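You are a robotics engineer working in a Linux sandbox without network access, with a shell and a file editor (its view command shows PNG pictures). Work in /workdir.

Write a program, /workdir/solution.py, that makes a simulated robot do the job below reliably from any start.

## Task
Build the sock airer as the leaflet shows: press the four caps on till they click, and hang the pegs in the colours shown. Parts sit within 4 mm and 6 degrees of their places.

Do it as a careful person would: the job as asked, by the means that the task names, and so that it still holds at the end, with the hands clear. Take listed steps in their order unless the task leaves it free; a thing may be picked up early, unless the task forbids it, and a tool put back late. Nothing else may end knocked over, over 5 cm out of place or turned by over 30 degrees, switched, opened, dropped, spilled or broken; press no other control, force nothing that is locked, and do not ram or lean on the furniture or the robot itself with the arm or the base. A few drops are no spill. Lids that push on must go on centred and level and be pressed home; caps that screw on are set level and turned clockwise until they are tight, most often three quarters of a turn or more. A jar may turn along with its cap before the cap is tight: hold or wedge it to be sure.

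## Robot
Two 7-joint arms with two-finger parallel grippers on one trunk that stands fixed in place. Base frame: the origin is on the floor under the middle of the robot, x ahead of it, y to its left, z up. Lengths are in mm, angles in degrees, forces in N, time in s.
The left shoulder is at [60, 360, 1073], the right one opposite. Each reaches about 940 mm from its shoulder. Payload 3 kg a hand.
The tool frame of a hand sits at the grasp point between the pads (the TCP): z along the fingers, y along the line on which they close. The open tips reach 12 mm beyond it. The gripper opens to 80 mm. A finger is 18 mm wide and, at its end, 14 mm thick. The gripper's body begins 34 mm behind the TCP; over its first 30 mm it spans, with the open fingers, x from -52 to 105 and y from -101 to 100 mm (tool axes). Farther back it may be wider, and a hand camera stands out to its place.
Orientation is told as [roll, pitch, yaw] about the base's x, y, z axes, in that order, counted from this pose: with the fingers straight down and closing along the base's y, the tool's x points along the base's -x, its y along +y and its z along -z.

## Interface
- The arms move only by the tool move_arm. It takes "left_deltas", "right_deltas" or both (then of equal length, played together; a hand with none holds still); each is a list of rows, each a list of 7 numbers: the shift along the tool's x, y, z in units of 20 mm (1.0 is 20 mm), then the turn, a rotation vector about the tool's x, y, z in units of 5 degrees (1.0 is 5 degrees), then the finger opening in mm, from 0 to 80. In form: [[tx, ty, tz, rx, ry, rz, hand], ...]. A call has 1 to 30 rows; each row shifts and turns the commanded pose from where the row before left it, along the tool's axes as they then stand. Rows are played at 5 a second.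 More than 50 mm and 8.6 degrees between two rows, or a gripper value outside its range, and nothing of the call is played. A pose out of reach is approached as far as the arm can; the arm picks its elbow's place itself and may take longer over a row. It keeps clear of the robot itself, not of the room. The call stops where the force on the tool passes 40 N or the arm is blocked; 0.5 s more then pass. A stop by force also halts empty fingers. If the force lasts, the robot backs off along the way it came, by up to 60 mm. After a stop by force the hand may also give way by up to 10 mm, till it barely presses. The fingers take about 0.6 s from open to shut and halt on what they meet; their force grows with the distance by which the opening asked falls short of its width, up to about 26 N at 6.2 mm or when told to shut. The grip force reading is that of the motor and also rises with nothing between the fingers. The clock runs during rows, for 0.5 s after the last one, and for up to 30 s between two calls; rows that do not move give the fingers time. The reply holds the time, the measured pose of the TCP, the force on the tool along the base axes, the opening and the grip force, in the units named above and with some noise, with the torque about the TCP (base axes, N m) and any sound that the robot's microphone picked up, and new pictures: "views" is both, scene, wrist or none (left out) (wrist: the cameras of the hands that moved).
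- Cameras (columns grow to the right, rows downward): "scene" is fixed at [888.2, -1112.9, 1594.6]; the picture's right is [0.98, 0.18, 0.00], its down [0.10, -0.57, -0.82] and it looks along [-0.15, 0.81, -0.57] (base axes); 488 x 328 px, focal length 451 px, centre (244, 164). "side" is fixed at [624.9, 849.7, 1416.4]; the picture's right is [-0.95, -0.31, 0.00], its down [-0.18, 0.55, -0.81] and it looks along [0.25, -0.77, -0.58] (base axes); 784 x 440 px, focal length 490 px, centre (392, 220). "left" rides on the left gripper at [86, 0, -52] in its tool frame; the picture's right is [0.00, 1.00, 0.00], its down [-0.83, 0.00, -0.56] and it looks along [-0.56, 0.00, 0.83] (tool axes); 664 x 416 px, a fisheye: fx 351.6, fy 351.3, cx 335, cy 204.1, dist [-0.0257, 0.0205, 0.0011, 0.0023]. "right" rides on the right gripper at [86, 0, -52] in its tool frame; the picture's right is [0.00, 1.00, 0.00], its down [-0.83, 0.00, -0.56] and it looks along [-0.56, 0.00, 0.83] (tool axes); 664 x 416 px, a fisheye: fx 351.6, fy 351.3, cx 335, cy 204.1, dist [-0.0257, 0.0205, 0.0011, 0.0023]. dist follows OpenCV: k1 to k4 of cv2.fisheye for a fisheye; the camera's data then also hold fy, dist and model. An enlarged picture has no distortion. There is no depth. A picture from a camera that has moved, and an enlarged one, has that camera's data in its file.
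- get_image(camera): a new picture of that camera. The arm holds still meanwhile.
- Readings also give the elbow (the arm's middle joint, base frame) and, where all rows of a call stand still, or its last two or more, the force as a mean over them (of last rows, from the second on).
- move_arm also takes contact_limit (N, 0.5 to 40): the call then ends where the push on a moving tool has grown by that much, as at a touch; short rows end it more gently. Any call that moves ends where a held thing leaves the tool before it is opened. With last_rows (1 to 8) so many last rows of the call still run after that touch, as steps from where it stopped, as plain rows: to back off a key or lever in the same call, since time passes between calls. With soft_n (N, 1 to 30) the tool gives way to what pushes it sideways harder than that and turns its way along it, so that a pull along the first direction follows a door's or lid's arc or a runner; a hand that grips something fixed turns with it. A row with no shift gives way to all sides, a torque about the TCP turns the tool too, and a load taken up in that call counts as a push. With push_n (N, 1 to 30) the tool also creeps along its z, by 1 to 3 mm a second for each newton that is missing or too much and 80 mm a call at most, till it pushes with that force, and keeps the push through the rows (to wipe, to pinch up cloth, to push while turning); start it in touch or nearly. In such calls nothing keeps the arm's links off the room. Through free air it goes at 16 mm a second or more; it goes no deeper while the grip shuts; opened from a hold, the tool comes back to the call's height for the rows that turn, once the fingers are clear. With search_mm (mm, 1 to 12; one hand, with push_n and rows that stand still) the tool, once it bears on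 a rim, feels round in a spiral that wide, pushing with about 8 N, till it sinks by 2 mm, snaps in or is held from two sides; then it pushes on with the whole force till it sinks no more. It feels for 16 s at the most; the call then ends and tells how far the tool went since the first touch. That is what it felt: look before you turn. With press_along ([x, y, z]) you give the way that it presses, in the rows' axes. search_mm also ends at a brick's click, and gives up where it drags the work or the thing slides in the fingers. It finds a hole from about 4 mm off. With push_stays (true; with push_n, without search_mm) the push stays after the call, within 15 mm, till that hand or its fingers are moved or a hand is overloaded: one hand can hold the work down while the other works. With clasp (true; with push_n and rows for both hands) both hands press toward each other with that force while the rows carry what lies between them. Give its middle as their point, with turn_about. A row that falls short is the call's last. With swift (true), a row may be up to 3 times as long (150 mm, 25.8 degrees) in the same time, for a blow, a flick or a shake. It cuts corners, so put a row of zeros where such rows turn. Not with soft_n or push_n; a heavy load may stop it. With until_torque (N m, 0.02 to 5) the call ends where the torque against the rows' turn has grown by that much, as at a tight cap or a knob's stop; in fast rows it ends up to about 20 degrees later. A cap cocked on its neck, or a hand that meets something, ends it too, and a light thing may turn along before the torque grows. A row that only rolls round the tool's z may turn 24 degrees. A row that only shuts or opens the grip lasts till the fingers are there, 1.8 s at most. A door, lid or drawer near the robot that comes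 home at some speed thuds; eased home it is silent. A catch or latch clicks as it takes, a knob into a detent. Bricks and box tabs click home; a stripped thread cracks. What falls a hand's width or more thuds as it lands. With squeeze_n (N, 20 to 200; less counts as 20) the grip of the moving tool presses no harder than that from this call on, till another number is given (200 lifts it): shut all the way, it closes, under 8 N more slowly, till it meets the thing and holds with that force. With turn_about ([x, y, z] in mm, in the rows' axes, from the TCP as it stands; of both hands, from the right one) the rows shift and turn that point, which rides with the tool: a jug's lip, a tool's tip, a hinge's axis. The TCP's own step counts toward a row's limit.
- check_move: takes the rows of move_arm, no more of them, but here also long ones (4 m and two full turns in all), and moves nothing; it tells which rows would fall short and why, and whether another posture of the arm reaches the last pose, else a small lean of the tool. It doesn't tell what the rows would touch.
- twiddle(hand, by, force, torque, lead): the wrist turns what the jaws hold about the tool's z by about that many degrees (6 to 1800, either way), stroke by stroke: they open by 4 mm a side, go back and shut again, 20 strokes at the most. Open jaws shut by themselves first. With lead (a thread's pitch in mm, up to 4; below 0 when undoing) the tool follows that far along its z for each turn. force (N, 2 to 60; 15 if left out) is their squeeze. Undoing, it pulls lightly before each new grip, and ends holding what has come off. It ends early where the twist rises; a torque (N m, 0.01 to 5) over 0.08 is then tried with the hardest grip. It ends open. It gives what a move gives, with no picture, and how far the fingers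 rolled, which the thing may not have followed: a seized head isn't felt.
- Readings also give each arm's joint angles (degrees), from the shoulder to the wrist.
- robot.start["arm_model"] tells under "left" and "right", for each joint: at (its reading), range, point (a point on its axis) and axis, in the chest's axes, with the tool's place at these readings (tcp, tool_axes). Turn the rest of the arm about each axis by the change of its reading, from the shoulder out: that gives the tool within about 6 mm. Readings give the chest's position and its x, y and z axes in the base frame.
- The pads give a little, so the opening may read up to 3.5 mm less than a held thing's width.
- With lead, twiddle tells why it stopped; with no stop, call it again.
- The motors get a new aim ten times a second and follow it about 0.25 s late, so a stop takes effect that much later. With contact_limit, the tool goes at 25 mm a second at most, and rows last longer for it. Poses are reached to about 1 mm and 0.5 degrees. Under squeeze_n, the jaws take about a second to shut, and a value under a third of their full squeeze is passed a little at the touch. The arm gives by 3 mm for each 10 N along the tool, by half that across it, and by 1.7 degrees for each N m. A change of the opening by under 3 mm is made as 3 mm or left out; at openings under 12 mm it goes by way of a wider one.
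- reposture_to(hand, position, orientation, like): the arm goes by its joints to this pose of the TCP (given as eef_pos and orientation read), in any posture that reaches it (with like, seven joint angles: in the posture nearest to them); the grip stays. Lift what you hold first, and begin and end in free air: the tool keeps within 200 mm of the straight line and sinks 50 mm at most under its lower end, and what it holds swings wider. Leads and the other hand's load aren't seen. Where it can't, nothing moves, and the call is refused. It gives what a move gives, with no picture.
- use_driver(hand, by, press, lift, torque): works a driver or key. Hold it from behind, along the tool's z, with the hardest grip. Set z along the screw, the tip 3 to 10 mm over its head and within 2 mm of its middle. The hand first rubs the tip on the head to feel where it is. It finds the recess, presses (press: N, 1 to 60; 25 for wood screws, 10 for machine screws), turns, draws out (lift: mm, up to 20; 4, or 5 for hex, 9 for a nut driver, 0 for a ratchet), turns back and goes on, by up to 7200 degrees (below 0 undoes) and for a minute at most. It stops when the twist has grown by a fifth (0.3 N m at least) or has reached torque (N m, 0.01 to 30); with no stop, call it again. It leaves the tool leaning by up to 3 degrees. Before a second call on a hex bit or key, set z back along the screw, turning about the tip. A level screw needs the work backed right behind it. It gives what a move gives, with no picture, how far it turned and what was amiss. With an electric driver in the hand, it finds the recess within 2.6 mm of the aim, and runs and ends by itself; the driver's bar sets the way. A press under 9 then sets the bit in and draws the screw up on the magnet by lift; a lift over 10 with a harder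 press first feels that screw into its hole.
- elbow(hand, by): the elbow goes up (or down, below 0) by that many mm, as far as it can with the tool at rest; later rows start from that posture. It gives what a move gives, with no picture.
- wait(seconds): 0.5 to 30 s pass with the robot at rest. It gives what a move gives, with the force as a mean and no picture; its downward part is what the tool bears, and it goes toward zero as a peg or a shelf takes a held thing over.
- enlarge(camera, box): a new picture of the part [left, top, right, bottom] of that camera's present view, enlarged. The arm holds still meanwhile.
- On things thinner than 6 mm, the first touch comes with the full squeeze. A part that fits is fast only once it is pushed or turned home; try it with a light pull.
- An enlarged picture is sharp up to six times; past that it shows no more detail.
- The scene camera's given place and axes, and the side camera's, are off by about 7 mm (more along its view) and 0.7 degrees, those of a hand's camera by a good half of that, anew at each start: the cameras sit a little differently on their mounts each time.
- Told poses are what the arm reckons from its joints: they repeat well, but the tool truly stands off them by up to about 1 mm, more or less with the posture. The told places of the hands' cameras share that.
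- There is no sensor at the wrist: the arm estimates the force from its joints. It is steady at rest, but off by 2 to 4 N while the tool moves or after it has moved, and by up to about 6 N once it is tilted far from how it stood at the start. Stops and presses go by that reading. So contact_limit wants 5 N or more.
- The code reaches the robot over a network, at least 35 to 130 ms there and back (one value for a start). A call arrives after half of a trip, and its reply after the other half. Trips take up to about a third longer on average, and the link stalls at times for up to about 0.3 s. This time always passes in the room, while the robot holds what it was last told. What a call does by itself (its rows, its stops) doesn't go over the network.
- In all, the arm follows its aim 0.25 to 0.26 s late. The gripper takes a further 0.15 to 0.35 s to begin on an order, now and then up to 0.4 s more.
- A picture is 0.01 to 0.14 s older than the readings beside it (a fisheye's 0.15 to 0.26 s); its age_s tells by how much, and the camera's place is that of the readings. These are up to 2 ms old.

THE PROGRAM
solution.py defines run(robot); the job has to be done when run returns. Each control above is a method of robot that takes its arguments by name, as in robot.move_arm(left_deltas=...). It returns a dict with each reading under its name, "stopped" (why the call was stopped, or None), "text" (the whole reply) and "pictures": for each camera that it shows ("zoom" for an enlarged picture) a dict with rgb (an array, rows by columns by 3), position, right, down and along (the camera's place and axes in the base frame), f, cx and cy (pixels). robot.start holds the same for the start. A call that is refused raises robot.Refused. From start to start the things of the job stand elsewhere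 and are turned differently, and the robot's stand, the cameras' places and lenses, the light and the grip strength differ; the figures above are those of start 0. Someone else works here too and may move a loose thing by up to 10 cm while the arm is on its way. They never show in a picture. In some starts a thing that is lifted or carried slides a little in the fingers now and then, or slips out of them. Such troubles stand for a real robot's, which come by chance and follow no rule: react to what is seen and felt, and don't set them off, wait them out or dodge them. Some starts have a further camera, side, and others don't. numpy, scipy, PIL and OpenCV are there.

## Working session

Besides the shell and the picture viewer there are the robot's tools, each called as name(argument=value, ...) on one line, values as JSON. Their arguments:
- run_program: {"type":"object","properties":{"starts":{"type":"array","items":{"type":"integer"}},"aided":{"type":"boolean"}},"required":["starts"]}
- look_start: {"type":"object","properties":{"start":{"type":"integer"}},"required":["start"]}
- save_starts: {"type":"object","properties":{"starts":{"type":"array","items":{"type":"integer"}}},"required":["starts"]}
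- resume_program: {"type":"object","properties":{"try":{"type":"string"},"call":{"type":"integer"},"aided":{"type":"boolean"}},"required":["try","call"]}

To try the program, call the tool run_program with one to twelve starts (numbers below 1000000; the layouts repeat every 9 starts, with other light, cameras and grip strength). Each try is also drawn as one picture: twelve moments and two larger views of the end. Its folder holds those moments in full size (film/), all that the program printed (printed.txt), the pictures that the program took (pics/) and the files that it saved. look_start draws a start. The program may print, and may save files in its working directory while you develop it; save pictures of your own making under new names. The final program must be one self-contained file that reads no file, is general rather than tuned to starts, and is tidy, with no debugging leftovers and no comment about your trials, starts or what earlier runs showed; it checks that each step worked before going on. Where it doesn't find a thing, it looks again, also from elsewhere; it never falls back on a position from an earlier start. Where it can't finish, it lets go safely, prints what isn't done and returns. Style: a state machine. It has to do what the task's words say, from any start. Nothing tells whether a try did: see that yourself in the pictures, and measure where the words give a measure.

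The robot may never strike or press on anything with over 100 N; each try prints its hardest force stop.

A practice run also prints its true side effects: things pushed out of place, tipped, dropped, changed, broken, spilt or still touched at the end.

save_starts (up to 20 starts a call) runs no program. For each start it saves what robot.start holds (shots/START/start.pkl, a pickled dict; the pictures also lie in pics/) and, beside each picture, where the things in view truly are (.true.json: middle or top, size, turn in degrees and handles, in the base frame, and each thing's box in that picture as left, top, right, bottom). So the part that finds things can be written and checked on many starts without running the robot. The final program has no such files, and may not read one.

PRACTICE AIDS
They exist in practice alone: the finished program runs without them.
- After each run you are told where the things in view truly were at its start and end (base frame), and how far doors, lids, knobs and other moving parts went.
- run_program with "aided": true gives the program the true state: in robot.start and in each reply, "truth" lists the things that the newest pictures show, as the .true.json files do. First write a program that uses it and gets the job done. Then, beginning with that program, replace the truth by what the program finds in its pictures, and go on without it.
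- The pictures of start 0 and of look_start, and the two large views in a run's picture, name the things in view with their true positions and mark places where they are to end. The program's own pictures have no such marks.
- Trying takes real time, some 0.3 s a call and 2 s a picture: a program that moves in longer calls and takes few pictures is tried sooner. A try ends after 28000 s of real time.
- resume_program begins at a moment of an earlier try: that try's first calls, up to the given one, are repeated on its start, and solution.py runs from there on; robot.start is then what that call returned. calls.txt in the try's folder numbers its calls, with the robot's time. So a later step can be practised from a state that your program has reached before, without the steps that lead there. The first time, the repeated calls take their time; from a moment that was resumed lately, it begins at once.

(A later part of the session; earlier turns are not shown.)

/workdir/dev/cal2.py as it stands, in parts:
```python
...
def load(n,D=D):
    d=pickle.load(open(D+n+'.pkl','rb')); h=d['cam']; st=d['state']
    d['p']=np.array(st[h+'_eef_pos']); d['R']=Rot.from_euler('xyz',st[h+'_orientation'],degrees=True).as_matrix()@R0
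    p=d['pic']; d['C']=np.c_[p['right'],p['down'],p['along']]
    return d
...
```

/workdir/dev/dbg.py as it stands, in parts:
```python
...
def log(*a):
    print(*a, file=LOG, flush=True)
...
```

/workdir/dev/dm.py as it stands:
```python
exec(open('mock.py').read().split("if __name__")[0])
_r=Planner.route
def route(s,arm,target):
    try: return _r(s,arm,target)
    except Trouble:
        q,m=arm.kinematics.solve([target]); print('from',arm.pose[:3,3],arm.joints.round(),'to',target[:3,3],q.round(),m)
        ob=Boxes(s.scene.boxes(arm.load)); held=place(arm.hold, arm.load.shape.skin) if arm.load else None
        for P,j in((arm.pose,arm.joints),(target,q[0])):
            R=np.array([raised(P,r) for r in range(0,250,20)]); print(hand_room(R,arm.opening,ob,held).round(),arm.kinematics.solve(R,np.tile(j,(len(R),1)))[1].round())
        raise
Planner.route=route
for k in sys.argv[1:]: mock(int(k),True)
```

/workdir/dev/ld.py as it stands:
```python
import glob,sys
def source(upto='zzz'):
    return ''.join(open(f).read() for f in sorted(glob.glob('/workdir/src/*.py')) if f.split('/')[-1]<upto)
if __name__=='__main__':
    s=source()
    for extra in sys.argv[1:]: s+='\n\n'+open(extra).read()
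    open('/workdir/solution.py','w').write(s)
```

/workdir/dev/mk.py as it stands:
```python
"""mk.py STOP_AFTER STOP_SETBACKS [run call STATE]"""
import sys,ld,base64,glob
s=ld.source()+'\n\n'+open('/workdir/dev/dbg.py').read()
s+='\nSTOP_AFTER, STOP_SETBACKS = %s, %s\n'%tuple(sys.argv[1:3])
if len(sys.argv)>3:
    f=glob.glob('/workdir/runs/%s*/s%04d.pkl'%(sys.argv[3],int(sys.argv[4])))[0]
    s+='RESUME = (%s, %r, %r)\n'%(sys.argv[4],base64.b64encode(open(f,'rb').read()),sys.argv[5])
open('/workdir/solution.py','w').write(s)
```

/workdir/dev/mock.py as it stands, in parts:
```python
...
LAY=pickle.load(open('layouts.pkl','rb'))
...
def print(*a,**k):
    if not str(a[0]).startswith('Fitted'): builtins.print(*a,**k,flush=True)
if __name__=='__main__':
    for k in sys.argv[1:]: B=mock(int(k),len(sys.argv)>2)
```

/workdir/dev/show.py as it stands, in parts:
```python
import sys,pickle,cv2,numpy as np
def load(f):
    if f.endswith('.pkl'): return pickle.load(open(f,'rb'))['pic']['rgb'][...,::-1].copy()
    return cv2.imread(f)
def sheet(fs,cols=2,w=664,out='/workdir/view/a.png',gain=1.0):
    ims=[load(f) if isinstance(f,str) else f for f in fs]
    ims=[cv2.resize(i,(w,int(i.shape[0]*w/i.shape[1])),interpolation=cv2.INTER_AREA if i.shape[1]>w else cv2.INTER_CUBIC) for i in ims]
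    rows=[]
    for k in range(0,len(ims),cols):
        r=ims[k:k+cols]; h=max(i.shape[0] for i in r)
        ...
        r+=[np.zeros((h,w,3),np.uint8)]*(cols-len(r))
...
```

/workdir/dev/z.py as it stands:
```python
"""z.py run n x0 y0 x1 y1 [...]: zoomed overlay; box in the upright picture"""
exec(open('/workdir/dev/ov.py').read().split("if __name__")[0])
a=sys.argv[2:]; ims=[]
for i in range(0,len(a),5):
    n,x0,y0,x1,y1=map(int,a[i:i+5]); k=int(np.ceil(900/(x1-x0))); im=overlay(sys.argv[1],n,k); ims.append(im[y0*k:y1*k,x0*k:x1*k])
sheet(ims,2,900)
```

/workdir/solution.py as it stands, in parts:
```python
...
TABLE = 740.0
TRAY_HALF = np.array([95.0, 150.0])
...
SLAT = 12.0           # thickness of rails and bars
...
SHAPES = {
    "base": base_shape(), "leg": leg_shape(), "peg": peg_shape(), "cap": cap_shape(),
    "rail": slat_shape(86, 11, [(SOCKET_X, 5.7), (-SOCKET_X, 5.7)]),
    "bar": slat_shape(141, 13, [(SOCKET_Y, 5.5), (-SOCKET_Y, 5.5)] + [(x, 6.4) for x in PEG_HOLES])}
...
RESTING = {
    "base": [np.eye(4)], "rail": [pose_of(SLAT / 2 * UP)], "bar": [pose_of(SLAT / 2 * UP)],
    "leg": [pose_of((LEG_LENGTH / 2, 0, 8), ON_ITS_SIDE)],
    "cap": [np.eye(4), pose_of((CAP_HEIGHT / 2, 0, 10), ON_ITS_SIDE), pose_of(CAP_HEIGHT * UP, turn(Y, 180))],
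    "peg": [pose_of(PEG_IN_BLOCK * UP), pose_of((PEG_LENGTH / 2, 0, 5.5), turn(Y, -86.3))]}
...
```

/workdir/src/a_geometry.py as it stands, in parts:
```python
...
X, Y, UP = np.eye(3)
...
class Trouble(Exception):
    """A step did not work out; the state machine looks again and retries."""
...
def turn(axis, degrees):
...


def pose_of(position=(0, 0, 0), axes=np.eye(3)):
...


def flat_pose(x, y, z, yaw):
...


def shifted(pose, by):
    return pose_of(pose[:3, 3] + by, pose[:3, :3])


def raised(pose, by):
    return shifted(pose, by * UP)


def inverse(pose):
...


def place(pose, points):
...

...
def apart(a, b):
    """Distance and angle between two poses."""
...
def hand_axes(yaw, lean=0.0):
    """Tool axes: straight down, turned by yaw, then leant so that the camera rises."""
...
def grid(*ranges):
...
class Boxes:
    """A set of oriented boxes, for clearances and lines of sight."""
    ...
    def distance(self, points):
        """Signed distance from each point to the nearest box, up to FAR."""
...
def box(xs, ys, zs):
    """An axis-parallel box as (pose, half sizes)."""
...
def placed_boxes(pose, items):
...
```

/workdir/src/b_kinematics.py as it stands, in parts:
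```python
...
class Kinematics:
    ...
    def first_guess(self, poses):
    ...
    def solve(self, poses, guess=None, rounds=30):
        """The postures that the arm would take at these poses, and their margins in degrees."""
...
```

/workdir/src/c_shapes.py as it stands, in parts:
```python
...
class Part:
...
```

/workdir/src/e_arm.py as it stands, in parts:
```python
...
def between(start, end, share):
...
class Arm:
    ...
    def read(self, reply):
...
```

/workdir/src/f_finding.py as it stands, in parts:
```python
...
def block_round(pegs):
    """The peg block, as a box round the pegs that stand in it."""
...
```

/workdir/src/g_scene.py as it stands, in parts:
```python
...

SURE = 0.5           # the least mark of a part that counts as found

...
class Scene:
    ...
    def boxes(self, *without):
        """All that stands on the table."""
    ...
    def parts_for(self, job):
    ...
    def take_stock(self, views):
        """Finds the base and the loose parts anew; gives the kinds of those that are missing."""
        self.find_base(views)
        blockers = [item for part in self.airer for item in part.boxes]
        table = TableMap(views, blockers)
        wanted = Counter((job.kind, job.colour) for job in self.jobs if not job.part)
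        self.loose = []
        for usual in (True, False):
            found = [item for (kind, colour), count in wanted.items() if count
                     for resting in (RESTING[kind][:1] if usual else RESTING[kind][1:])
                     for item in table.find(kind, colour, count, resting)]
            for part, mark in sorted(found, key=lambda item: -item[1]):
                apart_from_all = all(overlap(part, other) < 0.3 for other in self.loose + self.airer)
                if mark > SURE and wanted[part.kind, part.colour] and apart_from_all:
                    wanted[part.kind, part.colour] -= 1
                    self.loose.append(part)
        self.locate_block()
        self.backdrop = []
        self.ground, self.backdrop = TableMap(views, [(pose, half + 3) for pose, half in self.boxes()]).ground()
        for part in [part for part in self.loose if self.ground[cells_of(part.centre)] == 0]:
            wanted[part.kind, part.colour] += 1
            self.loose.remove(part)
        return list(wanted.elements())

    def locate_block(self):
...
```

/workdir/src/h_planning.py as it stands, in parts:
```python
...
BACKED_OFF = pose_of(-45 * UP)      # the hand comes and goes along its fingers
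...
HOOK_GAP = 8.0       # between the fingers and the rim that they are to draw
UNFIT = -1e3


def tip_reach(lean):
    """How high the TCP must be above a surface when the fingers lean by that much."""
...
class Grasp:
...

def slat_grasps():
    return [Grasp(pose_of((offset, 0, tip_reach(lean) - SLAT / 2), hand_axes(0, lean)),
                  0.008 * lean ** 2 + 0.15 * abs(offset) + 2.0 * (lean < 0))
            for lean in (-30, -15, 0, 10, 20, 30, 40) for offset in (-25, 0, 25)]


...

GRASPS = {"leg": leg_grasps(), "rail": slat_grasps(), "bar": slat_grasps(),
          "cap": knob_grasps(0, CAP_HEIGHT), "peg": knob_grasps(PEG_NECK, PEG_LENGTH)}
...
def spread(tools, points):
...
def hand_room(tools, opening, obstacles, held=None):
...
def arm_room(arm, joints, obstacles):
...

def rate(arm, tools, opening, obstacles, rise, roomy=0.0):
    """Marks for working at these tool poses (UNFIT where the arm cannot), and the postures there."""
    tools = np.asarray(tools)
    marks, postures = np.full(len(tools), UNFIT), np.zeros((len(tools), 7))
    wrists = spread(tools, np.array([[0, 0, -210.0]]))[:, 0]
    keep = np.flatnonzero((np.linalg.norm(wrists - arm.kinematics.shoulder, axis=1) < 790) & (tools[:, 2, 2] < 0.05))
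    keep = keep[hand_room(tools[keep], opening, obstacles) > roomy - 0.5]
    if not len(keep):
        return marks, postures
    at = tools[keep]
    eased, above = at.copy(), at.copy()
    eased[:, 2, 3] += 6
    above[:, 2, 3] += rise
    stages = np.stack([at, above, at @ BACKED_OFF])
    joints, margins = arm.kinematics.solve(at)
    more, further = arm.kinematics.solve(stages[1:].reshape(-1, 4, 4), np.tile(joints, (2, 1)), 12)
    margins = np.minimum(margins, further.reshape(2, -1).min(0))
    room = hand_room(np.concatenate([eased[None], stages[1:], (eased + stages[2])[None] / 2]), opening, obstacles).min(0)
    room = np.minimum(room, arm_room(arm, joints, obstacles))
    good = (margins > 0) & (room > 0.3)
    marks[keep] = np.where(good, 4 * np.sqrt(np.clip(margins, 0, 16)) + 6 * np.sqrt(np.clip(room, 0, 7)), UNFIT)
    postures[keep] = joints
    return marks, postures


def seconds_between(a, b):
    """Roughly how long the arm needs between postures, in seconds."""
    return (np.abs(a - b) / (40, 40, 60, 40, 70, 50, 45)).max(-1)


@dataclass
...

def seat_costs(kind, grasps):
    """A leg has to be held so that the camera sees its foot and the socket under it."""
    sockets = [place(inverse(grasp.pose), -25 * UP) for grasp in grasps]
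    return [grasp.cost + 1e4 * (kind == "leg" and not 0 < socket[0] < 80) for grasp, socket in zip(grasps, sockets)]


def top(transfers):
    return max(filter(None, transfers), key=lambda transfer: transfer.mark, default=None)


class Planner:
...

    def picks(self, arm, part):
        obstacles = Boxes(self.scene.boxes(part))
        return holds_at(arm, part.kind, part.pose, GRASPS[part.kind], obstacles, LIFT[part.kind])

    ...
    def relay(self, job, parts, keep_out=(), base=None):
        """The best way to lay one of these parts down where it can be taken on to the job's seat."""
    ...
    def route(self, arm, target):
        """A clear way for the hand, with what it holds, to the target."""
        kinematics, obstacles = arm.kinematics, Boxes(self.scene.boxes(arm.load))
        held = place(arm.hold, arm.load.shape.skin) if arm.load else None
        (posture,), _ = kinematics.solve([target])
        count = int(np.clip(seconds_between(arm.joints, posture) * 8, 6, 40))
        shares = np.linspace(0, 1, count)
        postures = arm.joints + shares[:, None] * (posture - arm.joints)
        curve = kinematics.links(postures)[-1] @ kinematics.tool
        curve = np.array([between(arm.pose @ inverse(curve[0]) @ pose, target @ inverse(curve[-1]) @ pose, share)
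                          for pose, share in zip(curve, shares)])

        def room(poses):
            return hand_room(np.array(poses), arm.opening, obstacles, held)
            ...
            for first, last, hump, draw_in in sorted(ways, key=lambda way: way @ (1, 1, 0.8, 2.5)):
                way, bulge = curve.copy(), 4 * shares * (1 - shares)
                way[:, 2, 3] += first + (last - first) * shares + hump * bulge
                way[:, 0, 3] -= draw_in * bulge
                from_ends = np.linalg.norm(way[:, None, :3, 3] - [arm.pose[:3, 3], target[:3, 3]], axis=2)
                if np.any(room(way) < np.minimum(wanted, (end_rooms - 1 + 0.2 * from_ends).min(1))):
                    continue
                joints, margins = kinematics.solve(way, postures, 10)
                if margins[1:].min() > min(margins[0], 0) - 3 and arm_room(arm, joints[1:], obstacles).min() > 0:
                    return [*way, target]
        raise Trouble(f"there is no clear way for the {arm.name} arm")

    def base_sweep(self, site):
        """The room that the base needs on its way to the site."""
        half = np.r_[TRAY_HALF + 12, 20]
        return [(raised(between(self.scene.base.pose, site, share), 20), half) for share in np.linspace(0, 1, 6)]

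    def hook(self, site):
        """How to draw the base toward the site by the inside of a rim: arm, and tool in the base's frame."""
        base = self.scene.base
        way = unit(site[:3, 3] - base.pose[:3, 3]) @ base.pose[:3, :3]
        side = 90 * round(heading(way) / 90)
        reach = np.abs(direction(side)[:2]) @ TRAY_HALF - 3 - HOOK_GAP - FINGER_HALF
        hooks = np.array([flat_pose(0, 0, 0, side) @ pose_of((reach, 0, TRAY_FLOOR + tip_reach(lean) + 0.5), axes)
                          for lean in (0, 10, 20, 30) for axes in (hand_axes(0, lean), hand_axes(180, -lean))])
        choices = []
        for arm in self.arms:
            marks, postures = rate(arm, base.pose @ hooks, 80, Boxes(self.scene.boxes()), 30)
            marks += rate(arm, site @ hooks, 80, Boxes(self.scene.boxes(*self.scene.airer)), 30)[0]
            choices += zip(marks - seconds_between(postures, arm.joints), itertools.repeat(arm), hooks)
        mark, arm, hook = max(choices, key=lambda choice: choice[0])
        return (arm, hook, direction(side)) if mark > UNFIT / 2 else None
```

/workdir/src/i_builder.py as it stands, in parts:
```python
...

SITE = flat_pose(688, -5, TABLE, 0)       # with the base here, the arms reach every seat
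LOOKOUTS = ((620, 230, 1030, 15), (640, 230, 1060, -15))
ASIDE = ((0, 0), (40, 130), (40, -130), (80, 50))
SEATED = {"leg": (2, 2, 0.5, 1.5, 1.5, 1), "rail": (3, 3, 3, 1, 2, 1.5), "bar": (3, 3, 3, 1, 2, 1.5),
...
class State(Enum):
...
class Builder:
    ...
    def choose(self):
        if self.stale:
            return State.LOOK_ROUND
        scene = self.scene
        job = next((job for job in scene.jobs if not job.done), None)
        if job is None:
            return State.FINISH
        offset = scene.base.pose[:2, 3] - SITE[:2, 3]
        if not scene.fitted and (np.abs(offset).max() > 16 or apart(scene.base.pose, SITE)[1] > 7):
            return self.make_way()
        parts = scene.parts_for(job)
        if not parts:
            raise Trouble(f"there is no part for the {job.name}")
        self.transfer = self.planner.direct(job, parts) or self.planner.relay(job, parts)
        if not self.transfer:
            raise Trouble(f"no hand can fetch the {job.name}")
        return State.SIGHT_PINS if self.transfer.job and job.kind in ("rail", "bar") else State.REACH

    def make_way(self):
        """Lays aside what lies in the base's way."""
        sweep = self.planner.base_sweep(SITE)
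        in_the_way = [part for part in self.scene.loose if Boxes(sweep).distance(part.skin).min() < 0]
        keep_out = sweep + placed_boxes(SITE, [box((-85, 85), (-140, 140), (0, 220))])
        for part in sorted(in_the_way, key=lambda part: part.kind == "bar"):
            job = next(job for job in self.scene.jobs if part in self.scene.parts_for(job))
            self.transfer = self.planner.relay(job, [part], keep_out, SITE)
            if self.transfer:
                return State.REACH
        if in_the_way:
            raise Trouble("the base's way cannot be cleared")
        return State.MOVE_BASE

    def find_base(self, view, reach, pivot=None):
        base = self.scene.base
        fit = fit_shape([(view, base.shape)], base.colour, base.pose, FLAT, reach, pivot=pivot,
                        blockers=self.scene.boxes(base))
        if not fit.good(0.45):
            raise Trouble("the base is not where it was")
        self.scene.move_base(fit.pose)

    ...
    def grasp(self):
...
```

```bash
cd /workdir; python3 - <<'E'
s=open('src/h_planning.py').read()
a=s.index("def rate("); b=s.index("def seconds_between")
s=s[:a]+'''def rate(arm, tools, opening, obstacles, rise, roomy=0.0):
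    """Marks for working at these tool poses (UNFIT where the arm cannot), and the postures there.

    The hand has to get there from above, both straight down and along its fingers.
    """
    def higher(poses, by):
        return poses + pose_of(by * UP, np.zeros((3, 3))) * (1, 1, 1, 1) - np.diag((0, 0, 0, 1))

    tools = np.asarray(tools)
    marks, postures = np.full(len(tools), UNFIT), np.zeros((len(tools), 7))
    wrists = spread(tools, np.array([[0, 0, -210.0]]))[:, 0]
    keep = np.flatnonzero((np.linalg.norm(wrists - arm.kinematics.shoulder, axis=1) < 790) & (tools[:, 2, 2] < 0.05))
    keep = keep[hand_room(tools[keep], opening, obstacles) > roomy - 0.5]
    back, room = tools @ BACKED_OFF, np.full(len(tools), np.inf)
    stages = [raised(tools, 6), (raised(tools, 6) + back) / 2, back]
    for stage in stages + [raised(poses, by) for by in (30, 65, 100, 135, 170) for poses in (tools, back)]:
        keep = keep[stage[keep, 2, 3] < np.inf]
        room[keep] = np.minimum(room[keep], hand_room(stage[keep], opening, obstacles))
        keep = keep[room[keep] > 0.3]
    if len(keep):
        joints, margins = arm.kinematics.solve(tools[keep])
        for stage in (raised(tools, rise), back):
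            margins = np.minimum(margins, arm.kinematics.solve(stage[keep], joints, 12)[1])
        room = np.minimum(room[keep], arm_room(arm, joints, obstacles))
        quality = 4 * np.sqrt(np.clip(margins, 0, 16)) + 6 * np.sqrt(np.clip(room, 0, 7))
        marks[keep], postures[keep] = np.where((margins > 0) & (room > 0.3), quality, UNFIT), joints
    return marks, postures


'''+s[b:]
s=s.replace('''    def higher(poses, by):
        return poses + pose_of(by * UP, np.zeros((3, 3))) * (1, 1, 1, 1) - np.diag((0, 0, 0, 1))

''','').replace("        keep = keep[stage[keep, 2, 3] < np.inf]\n","")
s=s.replace('''        (posture,), _ = kinematics.solve([target])
''','''        (posture, _), end_margins = kinematics.solve([target, arm.pose], [kinematics.first_guess(target[None])[0], arm.joints])
''')
s=s.replace("if margins[1:].min() > min(margins[0], 0) - 3 and","if margins.min() > min(end_margins[1], 0) - 3 and")
open('src/h_planning.py','w').write(s)
s=open('src/a_geometry.py').read()
s=s.replace('''def shifted(pose, by):
    return pose_of(pose[:3, 3] + by, pose[:3, :3])
''','''def shifted(pose, by):
    pose = np.array(pose, float)
    pose[..., :3, 3] += by
    return pose
''')
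open('src/a_geometry.py','w').write(s)
E
cd dev; (python3 dm.py 0 1 2 3 > m1.log 2>&1 & python3 dm.py 4 5 6 7 8 > m2.log 2>&1; wait); cat m1.log m2.log | grep -v Warn
```

```text
layout 0 done 20 transfers 27 sim 585 s, calls 290, pics 97, cpu 28
TROUBLE State.CHOOSE no hand can fetch the near right cap
layout 1 done 11 transfers 18 sim 384 s, calls 195, pics 61, cpu 25
TROUBLE State.CHOOSE no hand can fetch the near right cap
layout 2 done 11 transfers 17 sim 369 s, calls 186, pics 60, cpu 19
layout 3 done 20 transfers 27 sim 587 s, calls 290, pics 97, cpu 30
TROUBLE State.CHOOSE no hand can fetch the blue peg 4 of the far bar
layout 4 done 15 transfers 21 sim 469 s, calls 230, pics 76, cpu 21
layout 5 done 20 transfers 26 sim 572 s, calls 281, pics 96, cpu 29
layout 6 done 20 transfers 27 sim 574 s, calls 288, pics 97, cpu 33
TROUBLE State.CHOOSE no hand can fetch the near right cap
layout 7 done 11 transfers 17 sim 367 s, calls 186, pics 60, cpu 20
TROUBLE State.CHOOSE the base's way cannot be cleared
layout 8 done 0 transfers 0 sim 0 s, calls 0, pics 0, cpu 0
```

```bash
cd /workdir/dev; cat > lay.py <<'E'
exec(open('mock.py').read().split("if __name__")[0])
ims=[]
for k in range(9):
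    L=LAY[k]; im=np.full((420,900,3),255,np.uint8)
    def dr(items,col):
        for pose,half in items:
            c=place(pose,grid(*[(-h,h) for h in half])); cv2.polylines(im,[cv2.convexHull(np.c_[450-c[:,1]*.7,390-(c[:,0]-550)*.7].astype(np.int32))],True,col)
    dr(L['block'],(0,120,200)); dr(Part(*L['base']).boxes,(0,160,0)); dr(placed_boxes(SITE,SHAPES['base'].boxes),(200,200,200)); dr([box((570,1100),(-640,640),(0,1))],(0,0,0))
    for p in L['loose']: dr(Part(*p).boxes,(0,0,255) if p[0]=='cap' else (150,0,0))
    cv2.putText(im,str(k),(10,40),0,1,(0,0,0),2); ims.append(im)
sheet(ims,3,660)
E
python3 lay.py
```

```text
(no output)
```

View /workdir/view/a.png

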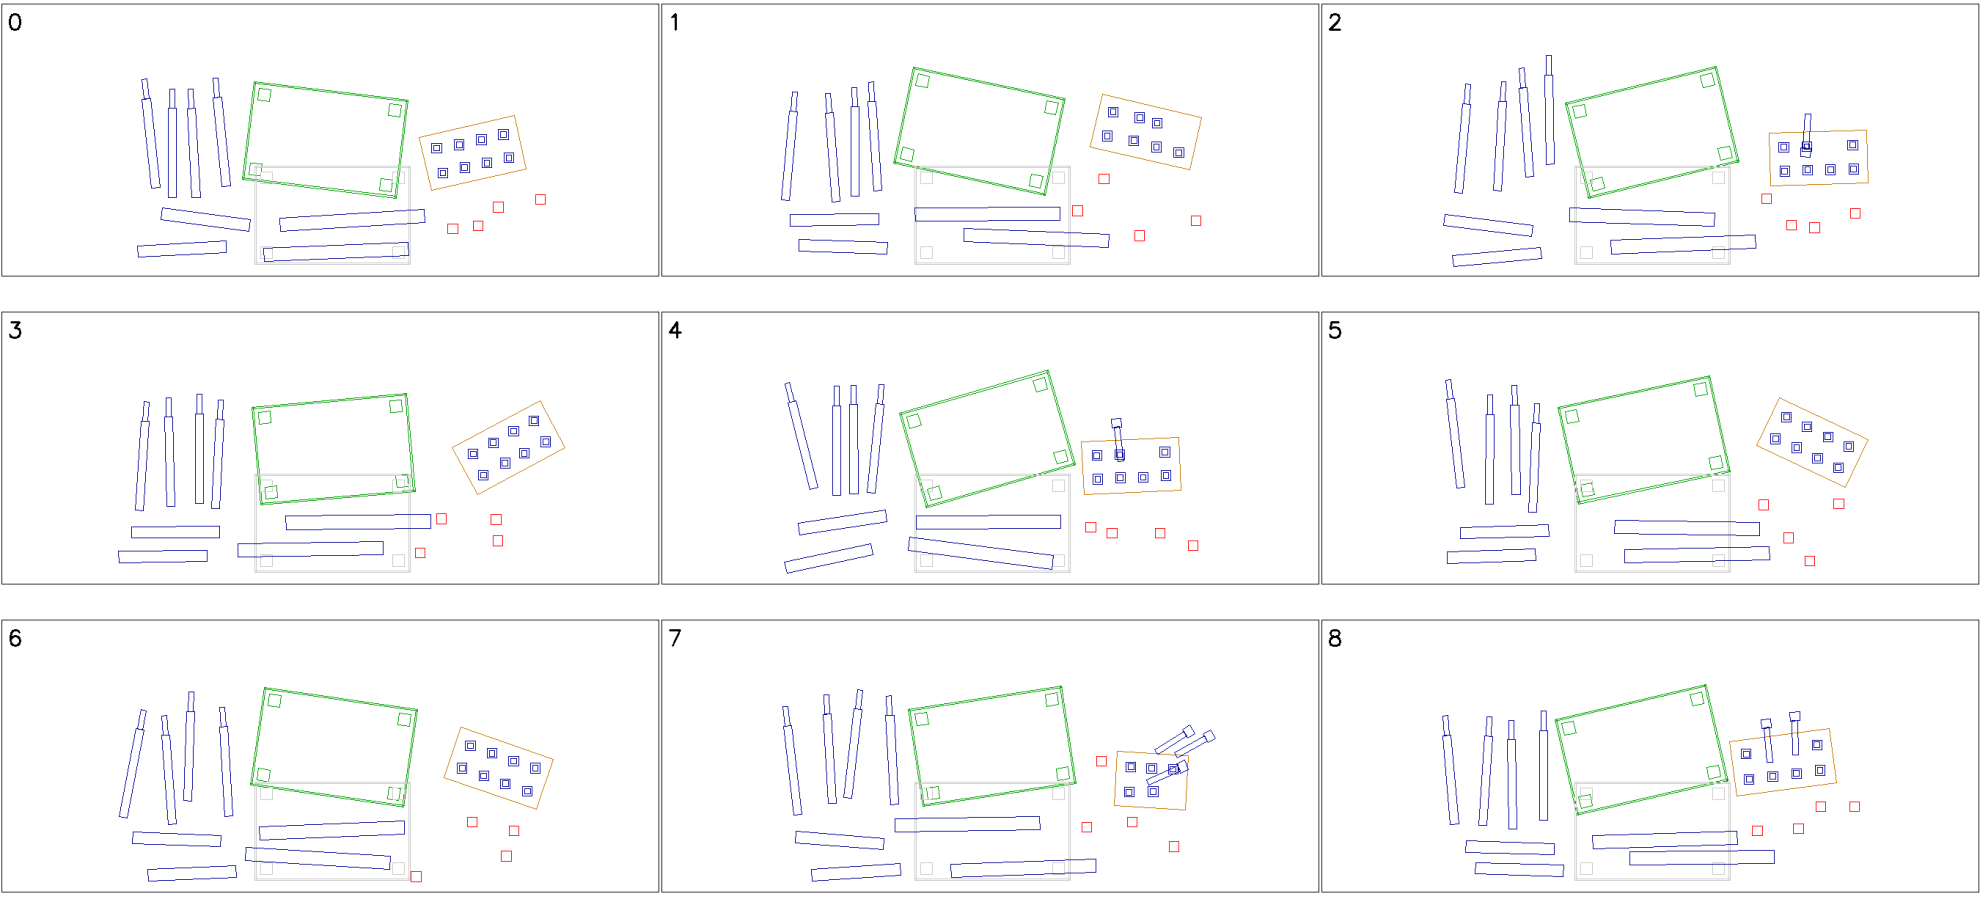

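```bash
cd /workdir/dev; cat > mklay2.py <<'E'
exec(open('vt.py').read())
import json,glob
L=pickle.load(open('layouts.pkl','rb'))
for k in range(9):
    T={}
    for f in glob.glob('/workdir/shots/%d/pics/*.true.json'%k)+glob.glob('/workdir/shots/%d/pics/*.true.json'%(k+9)):
        for t in json.load(open(f))['things']: T[tuple(t['centre'])]=t
    loose=[p for p in L[k]['loose'] if p[0]=='cap']; pegs=[]
    for t in T.values():
        n=t['name']; x,y,z=t['centre']; yaw=t['yaw']
        if 'base' in n: L[k]['base']=('base','teal',flat_pose(x,y,740,yaw+90))
        elif 'leg' in n: loose.append(('leg','white',flat_pose(x,y,740,yaw+90+180)@RESTING['leg'][0]))
        elif 'rail' in n: loose.append(('rail','grey',flat_pose(x,y,746,yaw+90)))
        elif 'bar' in n: loose.append(('bar','wood',flat_pose(x,y,746,yaw)))
        elif 'dolly' in n: pegs.append(('peg',n.split()[0],flat_pose(x,y,745,0))); py=yaw
    P=np.array([p[2][:2,3] for p in pegs]); R=turn(UP,py)[:2,:2]; q=P@R; mid=(q.min(0)+q.max(0))/2
    G=(mid+grid((-67.5,-22.5,22.5,67.5),(-24,24)))@R.T; g=max(G,key=lambda g:np.linalg.norm(P-g,axis=1).min())
    if len(pegs)<8: pegs.append(('peg','blue',flat_pose(*g,745,0)))
    L[k]['loose']=loose+pegs; L[k]['block']=block_round([Part(*p) for p in pegs])
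    parts=[Part(*p) for p in loose]
    def gap(kind): 
        ps=[p for p in parts if p.kind==kind]; return sorted(round(float(Boxes(a.boxes).distance(b.skin).min())) for a,b in itertools.combinations(ps,2))[:3]
    print(k,len(L[k]['loose']),'bars',gap('bar'),'rails',gap('rail'),'legs',gap('leg'),[p.pose[:3,2].round(1) for p in parts if p.kind=='leg'][0])
pickle.dump(L,open('layouts.pkl','wb'))
E
python3 mklay2.py
```

```text
0 23 bars [30] rails [27] legs [0, 16, 17] [1.  0.1 0. ]
1 20 bars [14] rails [28] legs [20, 23, 56] [1.  0.1 0. ]
2 29 bars [19] rails [21] legs [0, 0, 0] [1. 0. 0.]
3 25 bars [25] rails [0, 19, 20] legs [0, 16, 35] [ 1.  -0.1  0. ]
4 20 bars [16] rails [39] legs [17, 17, 30] [ 1.  -0.1  0. ]
5 20 bars [20] rails [25] legs [19, 32, 40] [ 1. -0.  0.]
6 20 bars [18] rails [40] legs [18, 34, 47] [1.  0.1 0. ]
7 20 bars [61] rails [30] legs [16, 41, 53] [1.  0.1 0. ]
8 23 bars [22] rails [20] legs [30, 41, 44] [ 1. -0.  0.]
```

```bash
cd /workdir; python3 - <<'E'
s=open('src/h_planning.py').read()
s=s.replace('''def slat_grasps():
    return [Grasp(pose_of((offset, 0, tip_reach(lean) - SLAT / 2), hand_axes(0, lean)),
                  0.008 * lean ** 2 + 0.15 * abs(offset) + 2.0 * (lean < 0))
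            for lean in (-30, -15, 0, 10, 20, 30, 40) for offset in (-25, 0, 25)]
''','''def slat_grasps(*far_offsets):
    near_middle = itertools.product((-30, -15, 0, 10, 20, 30, 40), (-25, 0, 25))
    return [Grasp(pose_of((offset, 0, tip_reach(lean) - SLAT / 2), hand_axes(0, lean)),
                  0.008 * lean ** 2 + 0.1 * abs(offset) + 2.0 * (lean < 0))
            for lean, offset in [*near_middle, *itertools.product((-15, 0, 20), far_offsets)]]
''')
s=s.replace('"rail": slat_grasps(), "bar": slat_grasps(),','"rail": slat_grasps(-55, 55), "bar": slat_grasps(-100, -60, 60, 100),')
a=s.index("def seat_costs("); b=s.index("def top(")
s=s[:a]+'''def suits_seat(kind, grasp):
    """A slat has to be held near its middle, and a leg so that the camera sees its socket."""
    if kind == "leg":
        return 0 < place(inverse(grasp.pose), -25 * UP)[0] < 80
    return abs(grasp.pose[0, 3]) < 30


def seat_costs(kind, grasps):
    return [grasp.cost if suits_seat(kind, grasp) else 1e4 for grasp in grasps]


'''+s[b:]
s=s.replace('''    def picks(self, arm, part):
        obstacles = Boxes(self.scene.boxes(part))
''','''    def picks(self, arm, part, more=()):
        obstacles = Boxes(self.scene.boxes(part) + list(more))
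''')
open('src/h_planning.py','w').write(s)

s=open('src/i_builder.py').read()
s=s.replace("SITE = flat_pose(688, -5, TABLE, 0) ","SITE = flat_pose(688, 3, TABLE, 0)  ")
a=s.index("        offset = scene.base.pose[:2, 3] - SITE"); b=s.index("        parts = scene.parts_for(job)")
s=s[:a]+'''        if not scene.fitted:
            off_site = np.abs(scene.base.pose - SITE)[:2, 3].max() > 14 or apart(scene.base.pose, SITE)[1] > 6
            self.transfer = self.planner.clearing(SITE) if off_site else self.planner.unwedging()
            if self.transfer or off_site:
                return State.REACH if self.transfer else State.MOVE_BASE
'''+s[b:]
a=s.index("    def make_way(self):"); b=s.index("    def find_base(")
s=s[:a]+s[b:]
open('src/i_builder.py','w').write(s)

s=open('src/h_planning.py').read()
a=s.index("    def base_sweep("); b=s.index("    def hook(")
s=s[:a]+'''    def laying_aside(self, parts, keep_out, base):
        for part in parts:
            job = next(job for job in self.scene.jobs if part in self.scene.parts_for(job))
            transfer = self.relay(job, [part], keep_out, base)
            if transfer:
                return transfer
        return None

    def clearing(self, site):
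        """The transfer that takes a part out of the base's way to the site, or None if the way is free."""
        half = np.r_[TRAY_HALF + 12, 20]
        sweep = [(raised(between(self.scene.base.pose, site, share), 20), half) for share in np.linspace(0, 1, 6)]
        in_the_way = [part for part in self.scene.loose if Boxes(sweep).distance(part.skin).min() < 0]
        in_the_way.sort(key=lambda part: part.kind == "bar")
        transfer = self.laying_aside(in_the_way, sweep + placed_boxes(site, AIRER_BULK), site)
        if in_the_way and not transfer:
            raise Trouble("the base's way cannot be cleared")
        return transfer

    def unwedging(self):
        """The transfer that lays aside a cap which the built airer would shut in, or None."""
        base = self.scene.base.pose
        bulk = placed_boxes(base, AIRER_BULK)
        shut_in = [part for part in self.scene.loose if part.kind == "cap"
                   and max(self.picks(arm, part, bulk).marks.max() for arm in self.arms) < 24]
        return self.laying_aside(shut_in, bulk, base)

'''+s[b:]
s=s.replace("UNFIT = -1e3\n","AIRER_BULK = [box((-90, 90), (-145, 145), (0, 225))]\nUNFIT = -1e3\n")
open('src/h_planning.py','w').write(s)

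s=open('src/g_scene.py').read()
s=s.replace('''                if mark > SURE and wanted[part.kind, part.colour] and apart_from_all:
                    wanted[part.kind, part.colour] -= 1
                    self.loose.append(part)
        self.locate_block()
''','''                off_block = usual or Boxes(self.block).distance(part.centre) > 10
                if mark > (SURE if usual else SURER) and wanted[part.kind, part.colour] and apart_from_all and off_block:
                    wanted[part.kind, part.colour] -= 1
                    self.loose.append(part)
            self.locate_block()
''').replace("SURE = 0.5           # the least mark of a part that counts as found","SURE, SURER = 0.5, 0.62     # the least mark of a part that rests as usual, and of one that has fallen over")
open('src/g_scene.py','w').write(s)
s=open('src/i_builder.py').read()
s=s.replace("LOOKOUTS = ((620, 230, 1030, 15), (640, 230, 1060, -15))\nASIDE = ((0, 0), (40, 130), (40, -130), (80, 50))","LOOKOUTS = ((630, 310, 1030, 15), (660, 180, 1060, -15))\nASIDE = ((0, 0), (40, -150), (40, 150), (90, 40))")
open('src/i_builder.py','w').write(s)
E
cd dev; sed -i "s#+glob.glob('/workdir/shots/%d/pics/\*.true.json'%(k+9))##" mklay2.py; python3 mklay2.py;  (python3 dm.py 0 1 2 3 > m1.log 2>&1 & python3 dm.py 4 5 6 7 8 > m2.log 2>&1; wait); cat m1.log m2.log | grep -v Warn
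```

```text
0 20 bars [30] rails [27] legs [16, 21, 35] [1.  0.1 0. ]
1 20 bars [14] rails [28] legs [20, 23, 56] [1.  0.1 0. ]
2 20 bars [19] rails [21] legs [25, 25, 53] [1. 0. 0.]
3 20 bars [25] rails [19] legs [16, 33, 35] [ 1.  -0.1  0. ]
4 20 bars [16] rails [39] legs [17, 17, 30] [ 1.  -0.1  0. ]
5 20 bars [20] rails [25] legs [19, 32, 40] [ 1. -0.  0.]
6 20 bars [18] rails [40] legs [18, 34, 47] [1.  0.1 0. ]
7 20 bars [61] rails [30] legs [16, 41, 53] [1.  0.1 0. ]
8 20 bars [22] rails [20] legs [30, 41, 44] [ 1. -0.  0.]
layout 0 done 20 transfers 27 sim 587 s, calls 289, pics 97, cpu 31
layout 1 done 20 transfers 27 sim 580 s, calls 289, pics 97, cpu 41
layout 2 done 20 transfers 27 sim 575 s, calls 288, pics 97, cpu 48
layout 3 done 20 transfers 26 sim 575 s, calls 281, pics 96, cpu 34
layout 4 done 20 transfers 26 sim 573 s, calls 281, pics 96, cpu 28
layout 5 done 20 transfers 26 sim 574 s, calls 281, pics 96, cpu 34
layout 6 done 20 transfers 27 sim 571 s, calls 288, pics 97, cpu 51
layout 7 done 20 transfers 27 sim 579 s, calls 289, pics 97, cpu 45
layout 8 done 20 transfers 26 sim 565 s, calls 280, pics 96, cpu 30
```

```bash
cd /workdir/dev; python3 mk.py 20 1 010 92 CHOOSE; cat > lg.sh <<'E'
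#!/bin/bash
# lg.sh run [from]  : compact log
f=$(ls -d /workdir/runs/$1*)/log.txt
sed -e "s/ \[\] {}//; s/{'contact_limit': \([0-9]*\).0}/cl\1/; s/  */ /g; s/\[ /[/g" $f | grep -v -E "^(REACH|GRASP|LAY_DOWN|RELEASE|VERIFY|INSERT|CHOOSE)" | cut -c1-${2:-200}
E
chmod +x lg.sh
```

```text
(no output)
```

resume_program(try="010_start0", call=92, aided=true)

```text
start 0: the program ran to its end; ended at 236 s after 51 calls; force stops 0; side effects: airer leg1 is still touched; picture: runs/011_start0/film.png
truly, at the start (base frame, mm): teal airer base middle [836.0, 13.0, 758.0], turned -97.0 degrees; white airer leg middle [852.0, 216.0, 748.0], turned -84.0 degrees; white airer leg middle [830.0, 269.0, 748.0], turned -87.0 degrees; white airer leg middle [830.0, 310.0, 748.0], turned -90.0 degrees; white airer leg middle [849.0, 353.0, 748.0], turned -84.0 degrees; grey end rail middle [624.0, 291.0, 746.0], turned 3.0 degrees; wooden peg bar middle [619.0, -12.0, 746.0], turned -88.0 degrees; grey end rail middle [682.0, 244.0, 746.0], turned -7.0 degrees; wooden peg bar middle [681.0, -43.0, 746.0], turned -86.0 degrees; red dolly peg middle [826.0, -249.0, 786.0], turned -76.0 degrees; red dolly peg middle [790.0, -304.0, 786.0], turned -76.0 degrees; yellow dolly peg middle [769.0, -216.0, 786.0], turned -76.0 degrees; yellow dolly peg middle [848.0, -336.0, 786.0], turned -76.0 degrees; purple dolly peg middle [801.0, -347.0, 786.0], turned -76.0 degrees; purple dolly peg middle [815.0, -205.0, 786.0], turned -76.0 degrees; blue dolly peg middle [837.0, -292.0, 786.0], turned -76.0 degrees
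truly, at the end (base frame, mm): teal airer base middle [688.0, 4.0, 758.0], turned -91.0 degrees; white airer leg middle [759.0, -125.0, 852.0], turned 178.0 degrees; white airer leg middle [612.0, -126.0, 889.0], turned 180.0 degrees; white airer leg middle [830.0, 310.0, 748.0], turned -90.0 degrees; white airer leg middle [849.0, 353.0, 748.0], turned -84.0 degrees; grey end rail middle [624.0, 291.0, 746.0], turned 3.0 degrees; wooden peg bar middle [771.0, -491.0, 746.0], turned 180.0 degrees; grey end rail middle [770.0, 420.0, 746.0], turned 90.0 degrees; wooden peg bar middle [769.0, -560.0, 746.0], turned 180.0 degrees; red dolly peg middle [826.0, -249.0, 786.0], turned -76.0 degrees; red dolly peg middle [790.0, -304.0, 786.0], turned -76.0 degrees; yellow dolly peg middle [769.0, -216.0, 786.0], turned -76.0 degrees; yellow dolly peg middle [848.0, -336.0, 786.0], turned -76.0 degrees; purple dolly peg middle [801.0, -347.0, 786.0], turned -76.0 degrees; purple dolly peg middle [815.0, -205.0, 786.0], turned -76.0 degrees; blue dolly peg middle [837.0, -292.0, 786.0], turned -76.0 degrees
halt insert the leg does not go in
halted at 143
```

```bash
cd /workdir/dev; ./lg.sh 011; ls ../runs/011_start0/ | tr '\n' ' '; head -3 ../runs/011_start0/calls.txt
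```

```text
 PLAN left leg (781,266) y-176 l0 -> SPOT (781,490) y0 l0 m56 o28/28 cpu 1s
 fit #94 leg 0.98/179 moved [1.3 0.6 0. ] [-0. 0. 0.] err [-0.9 0.3 0. ]
 #96 t=176 l cl8 [782.9, 267.7, 753.8] F [2.5, 0.9, 1.0] w 28.5 
 #103 t=189 l cl8 [781.3, 490.0, 754.8] F [1.3, 1.5, 0.4] w 15.4 stopped in row 8 (left hand): the force on the tool changed by as much as was asked; the commanded pose now li ["stopped in row 8 (left
 PLAN left leg (766,490) y180 l34 -> near right leg (613,-113) y-91 l-54 m58 o28/28 cpu 1s
 fit #107 leg 0.99/186 moved [-0.5 0.4 0. ] [-0. -0. 0.1] err [-0.5 0.4 0. ]
 #109 t=202 l cl8 [765.2, 489.3, 756.6] F [2.2, 2.1, -0.8] w 28.5 
ALIGN #114 t=206
 fit #116 leg 0.93/131 moved [0.8 -0.3 0.4] [0.9 -0.2 0.1] err [-0.3 -0.3 -0.5]
 fit #116 base 0.74/126 moved [-0.6 -0.2 -0. ] [0. -0. 0.8] err [-0.9 0.7 -0.1]
 fit #118 leg 0.97/133 moved [0. 0.2 -0.8] [-0.2 0. -0.1] err [0.3 0.2 -0.5]
 fit #118 base 0.94/97 moved [0.4 -2.6 0. ] [0. -0. 0.9] err [-2.5 -0.7 -0.1]
 fit #120 leg 0.97/133 moved [-0. -0. -0.7] [0. 0. -0.] err [-0.5 -0.3 -2. ]
 fit #120 base 0.85/105 moved [-0.2 0.3 0. ] [0. -0. -0.] err [-2.7 -0.5 -0.1]
 #124 t=218 l cl8 [613.1, -115.3, 849.7] F [0.4, 2.5, 1.8] w 15.4 stopped in row 5 (left hand): the force on the tool changed by as much as was asked; the commanded pose now li ["stopped in row 5 (lef
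ALIGN #125 t=219
 fit #127 leg 0.95/130 moved [-0.1 0.1 1.6] [-0.1 0.1 -0. ] err [0. -0.1 -0.4]
 fit #127 base 0.74/121 moved [-0. 2.5 -0. ] [0. -0. -1.] err [-0.6 0.8 -0.1]
 fit #129 leg 0.98/131 moved [0.1 0. -0.9] [-0. -0. -0.] err [-0. -0.2 -0.6]
 fit #129 base 0.88/104 moved [0.1 -2.7 0. ] [0. -0. 1.] err [-2.7 -0.7 -0.1]
 fit #131 leg 0.95/132 moved [0. -0. -0.7] [0. 0. -0.] err [-0.3 0.1 -2.1]
 fit #131 base 0.85/104 moved [-0.1 0. 0. ] [0. -0. 0.] err [-2.7 -0.7 -0.1]
 #133 t=227 l cl8 [613.2, -115.7, 849.7] F [0.8, 2.7, 0.4] w 15.4 stopped in row 6 (left hand): the force on the tool changed by as much as was asked; the commanded pose now li ["stopped in row 6 (lef
ALIGN #134 t=228
 fit #136 leg 0.98/128 moved [-0. 0.1 1.4] [-0.4 0.3 0. ] err [-0. 0.6 -0.6]
 fit #136 base 0.71/120 moved [-0.1 2.2 -0. ] [0. -0. -0.9] err [-0.9 0.4 -0.1]
 fit #138 leg 0.96/130 moved [0. -0.1 -1.1] [-0.1 -0.1 0. ] err [0.4 -0.2 -1.7]
 fit #138 base 0.91/96 moved [0.4 -1.9 0. ] [0. -0. 0.8] err [-2.2 -0.6 -0.1]
 #142 t=235 l cl8 [613.4, -114.4, 847.6] F [2.6, 3.5, 2.6] w 15.4 stopped in row 6 (left hand): the force on the tool changed by as much as was asked; the commanded pose now li ["stopped in row 6 (lef
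 TROUBLE the leg does not go in
calls.txt film film.png fits.pkl log.txt pics printed.txt s0092.pkl s0105.pkl s0114.pkl s0125.pkl s0134.pkl solution.py v0094.pkl v0107.pkl v0116.pkl v0118.pkl v0120.pkl v0127.pkl v0129.pkl v0131.pkl v0136.pkl v0138.pkl 1 2.8 s move_arm
2 5.0 s move_arm
3 6.8 s move_arm
```

```bash
cd /workdir/dev; python3 z.py 011 116 180 230 480 416 118 180 230 480 416 116 0 0 664 416 118 0 0 664 416
```

```text
(no output)
```

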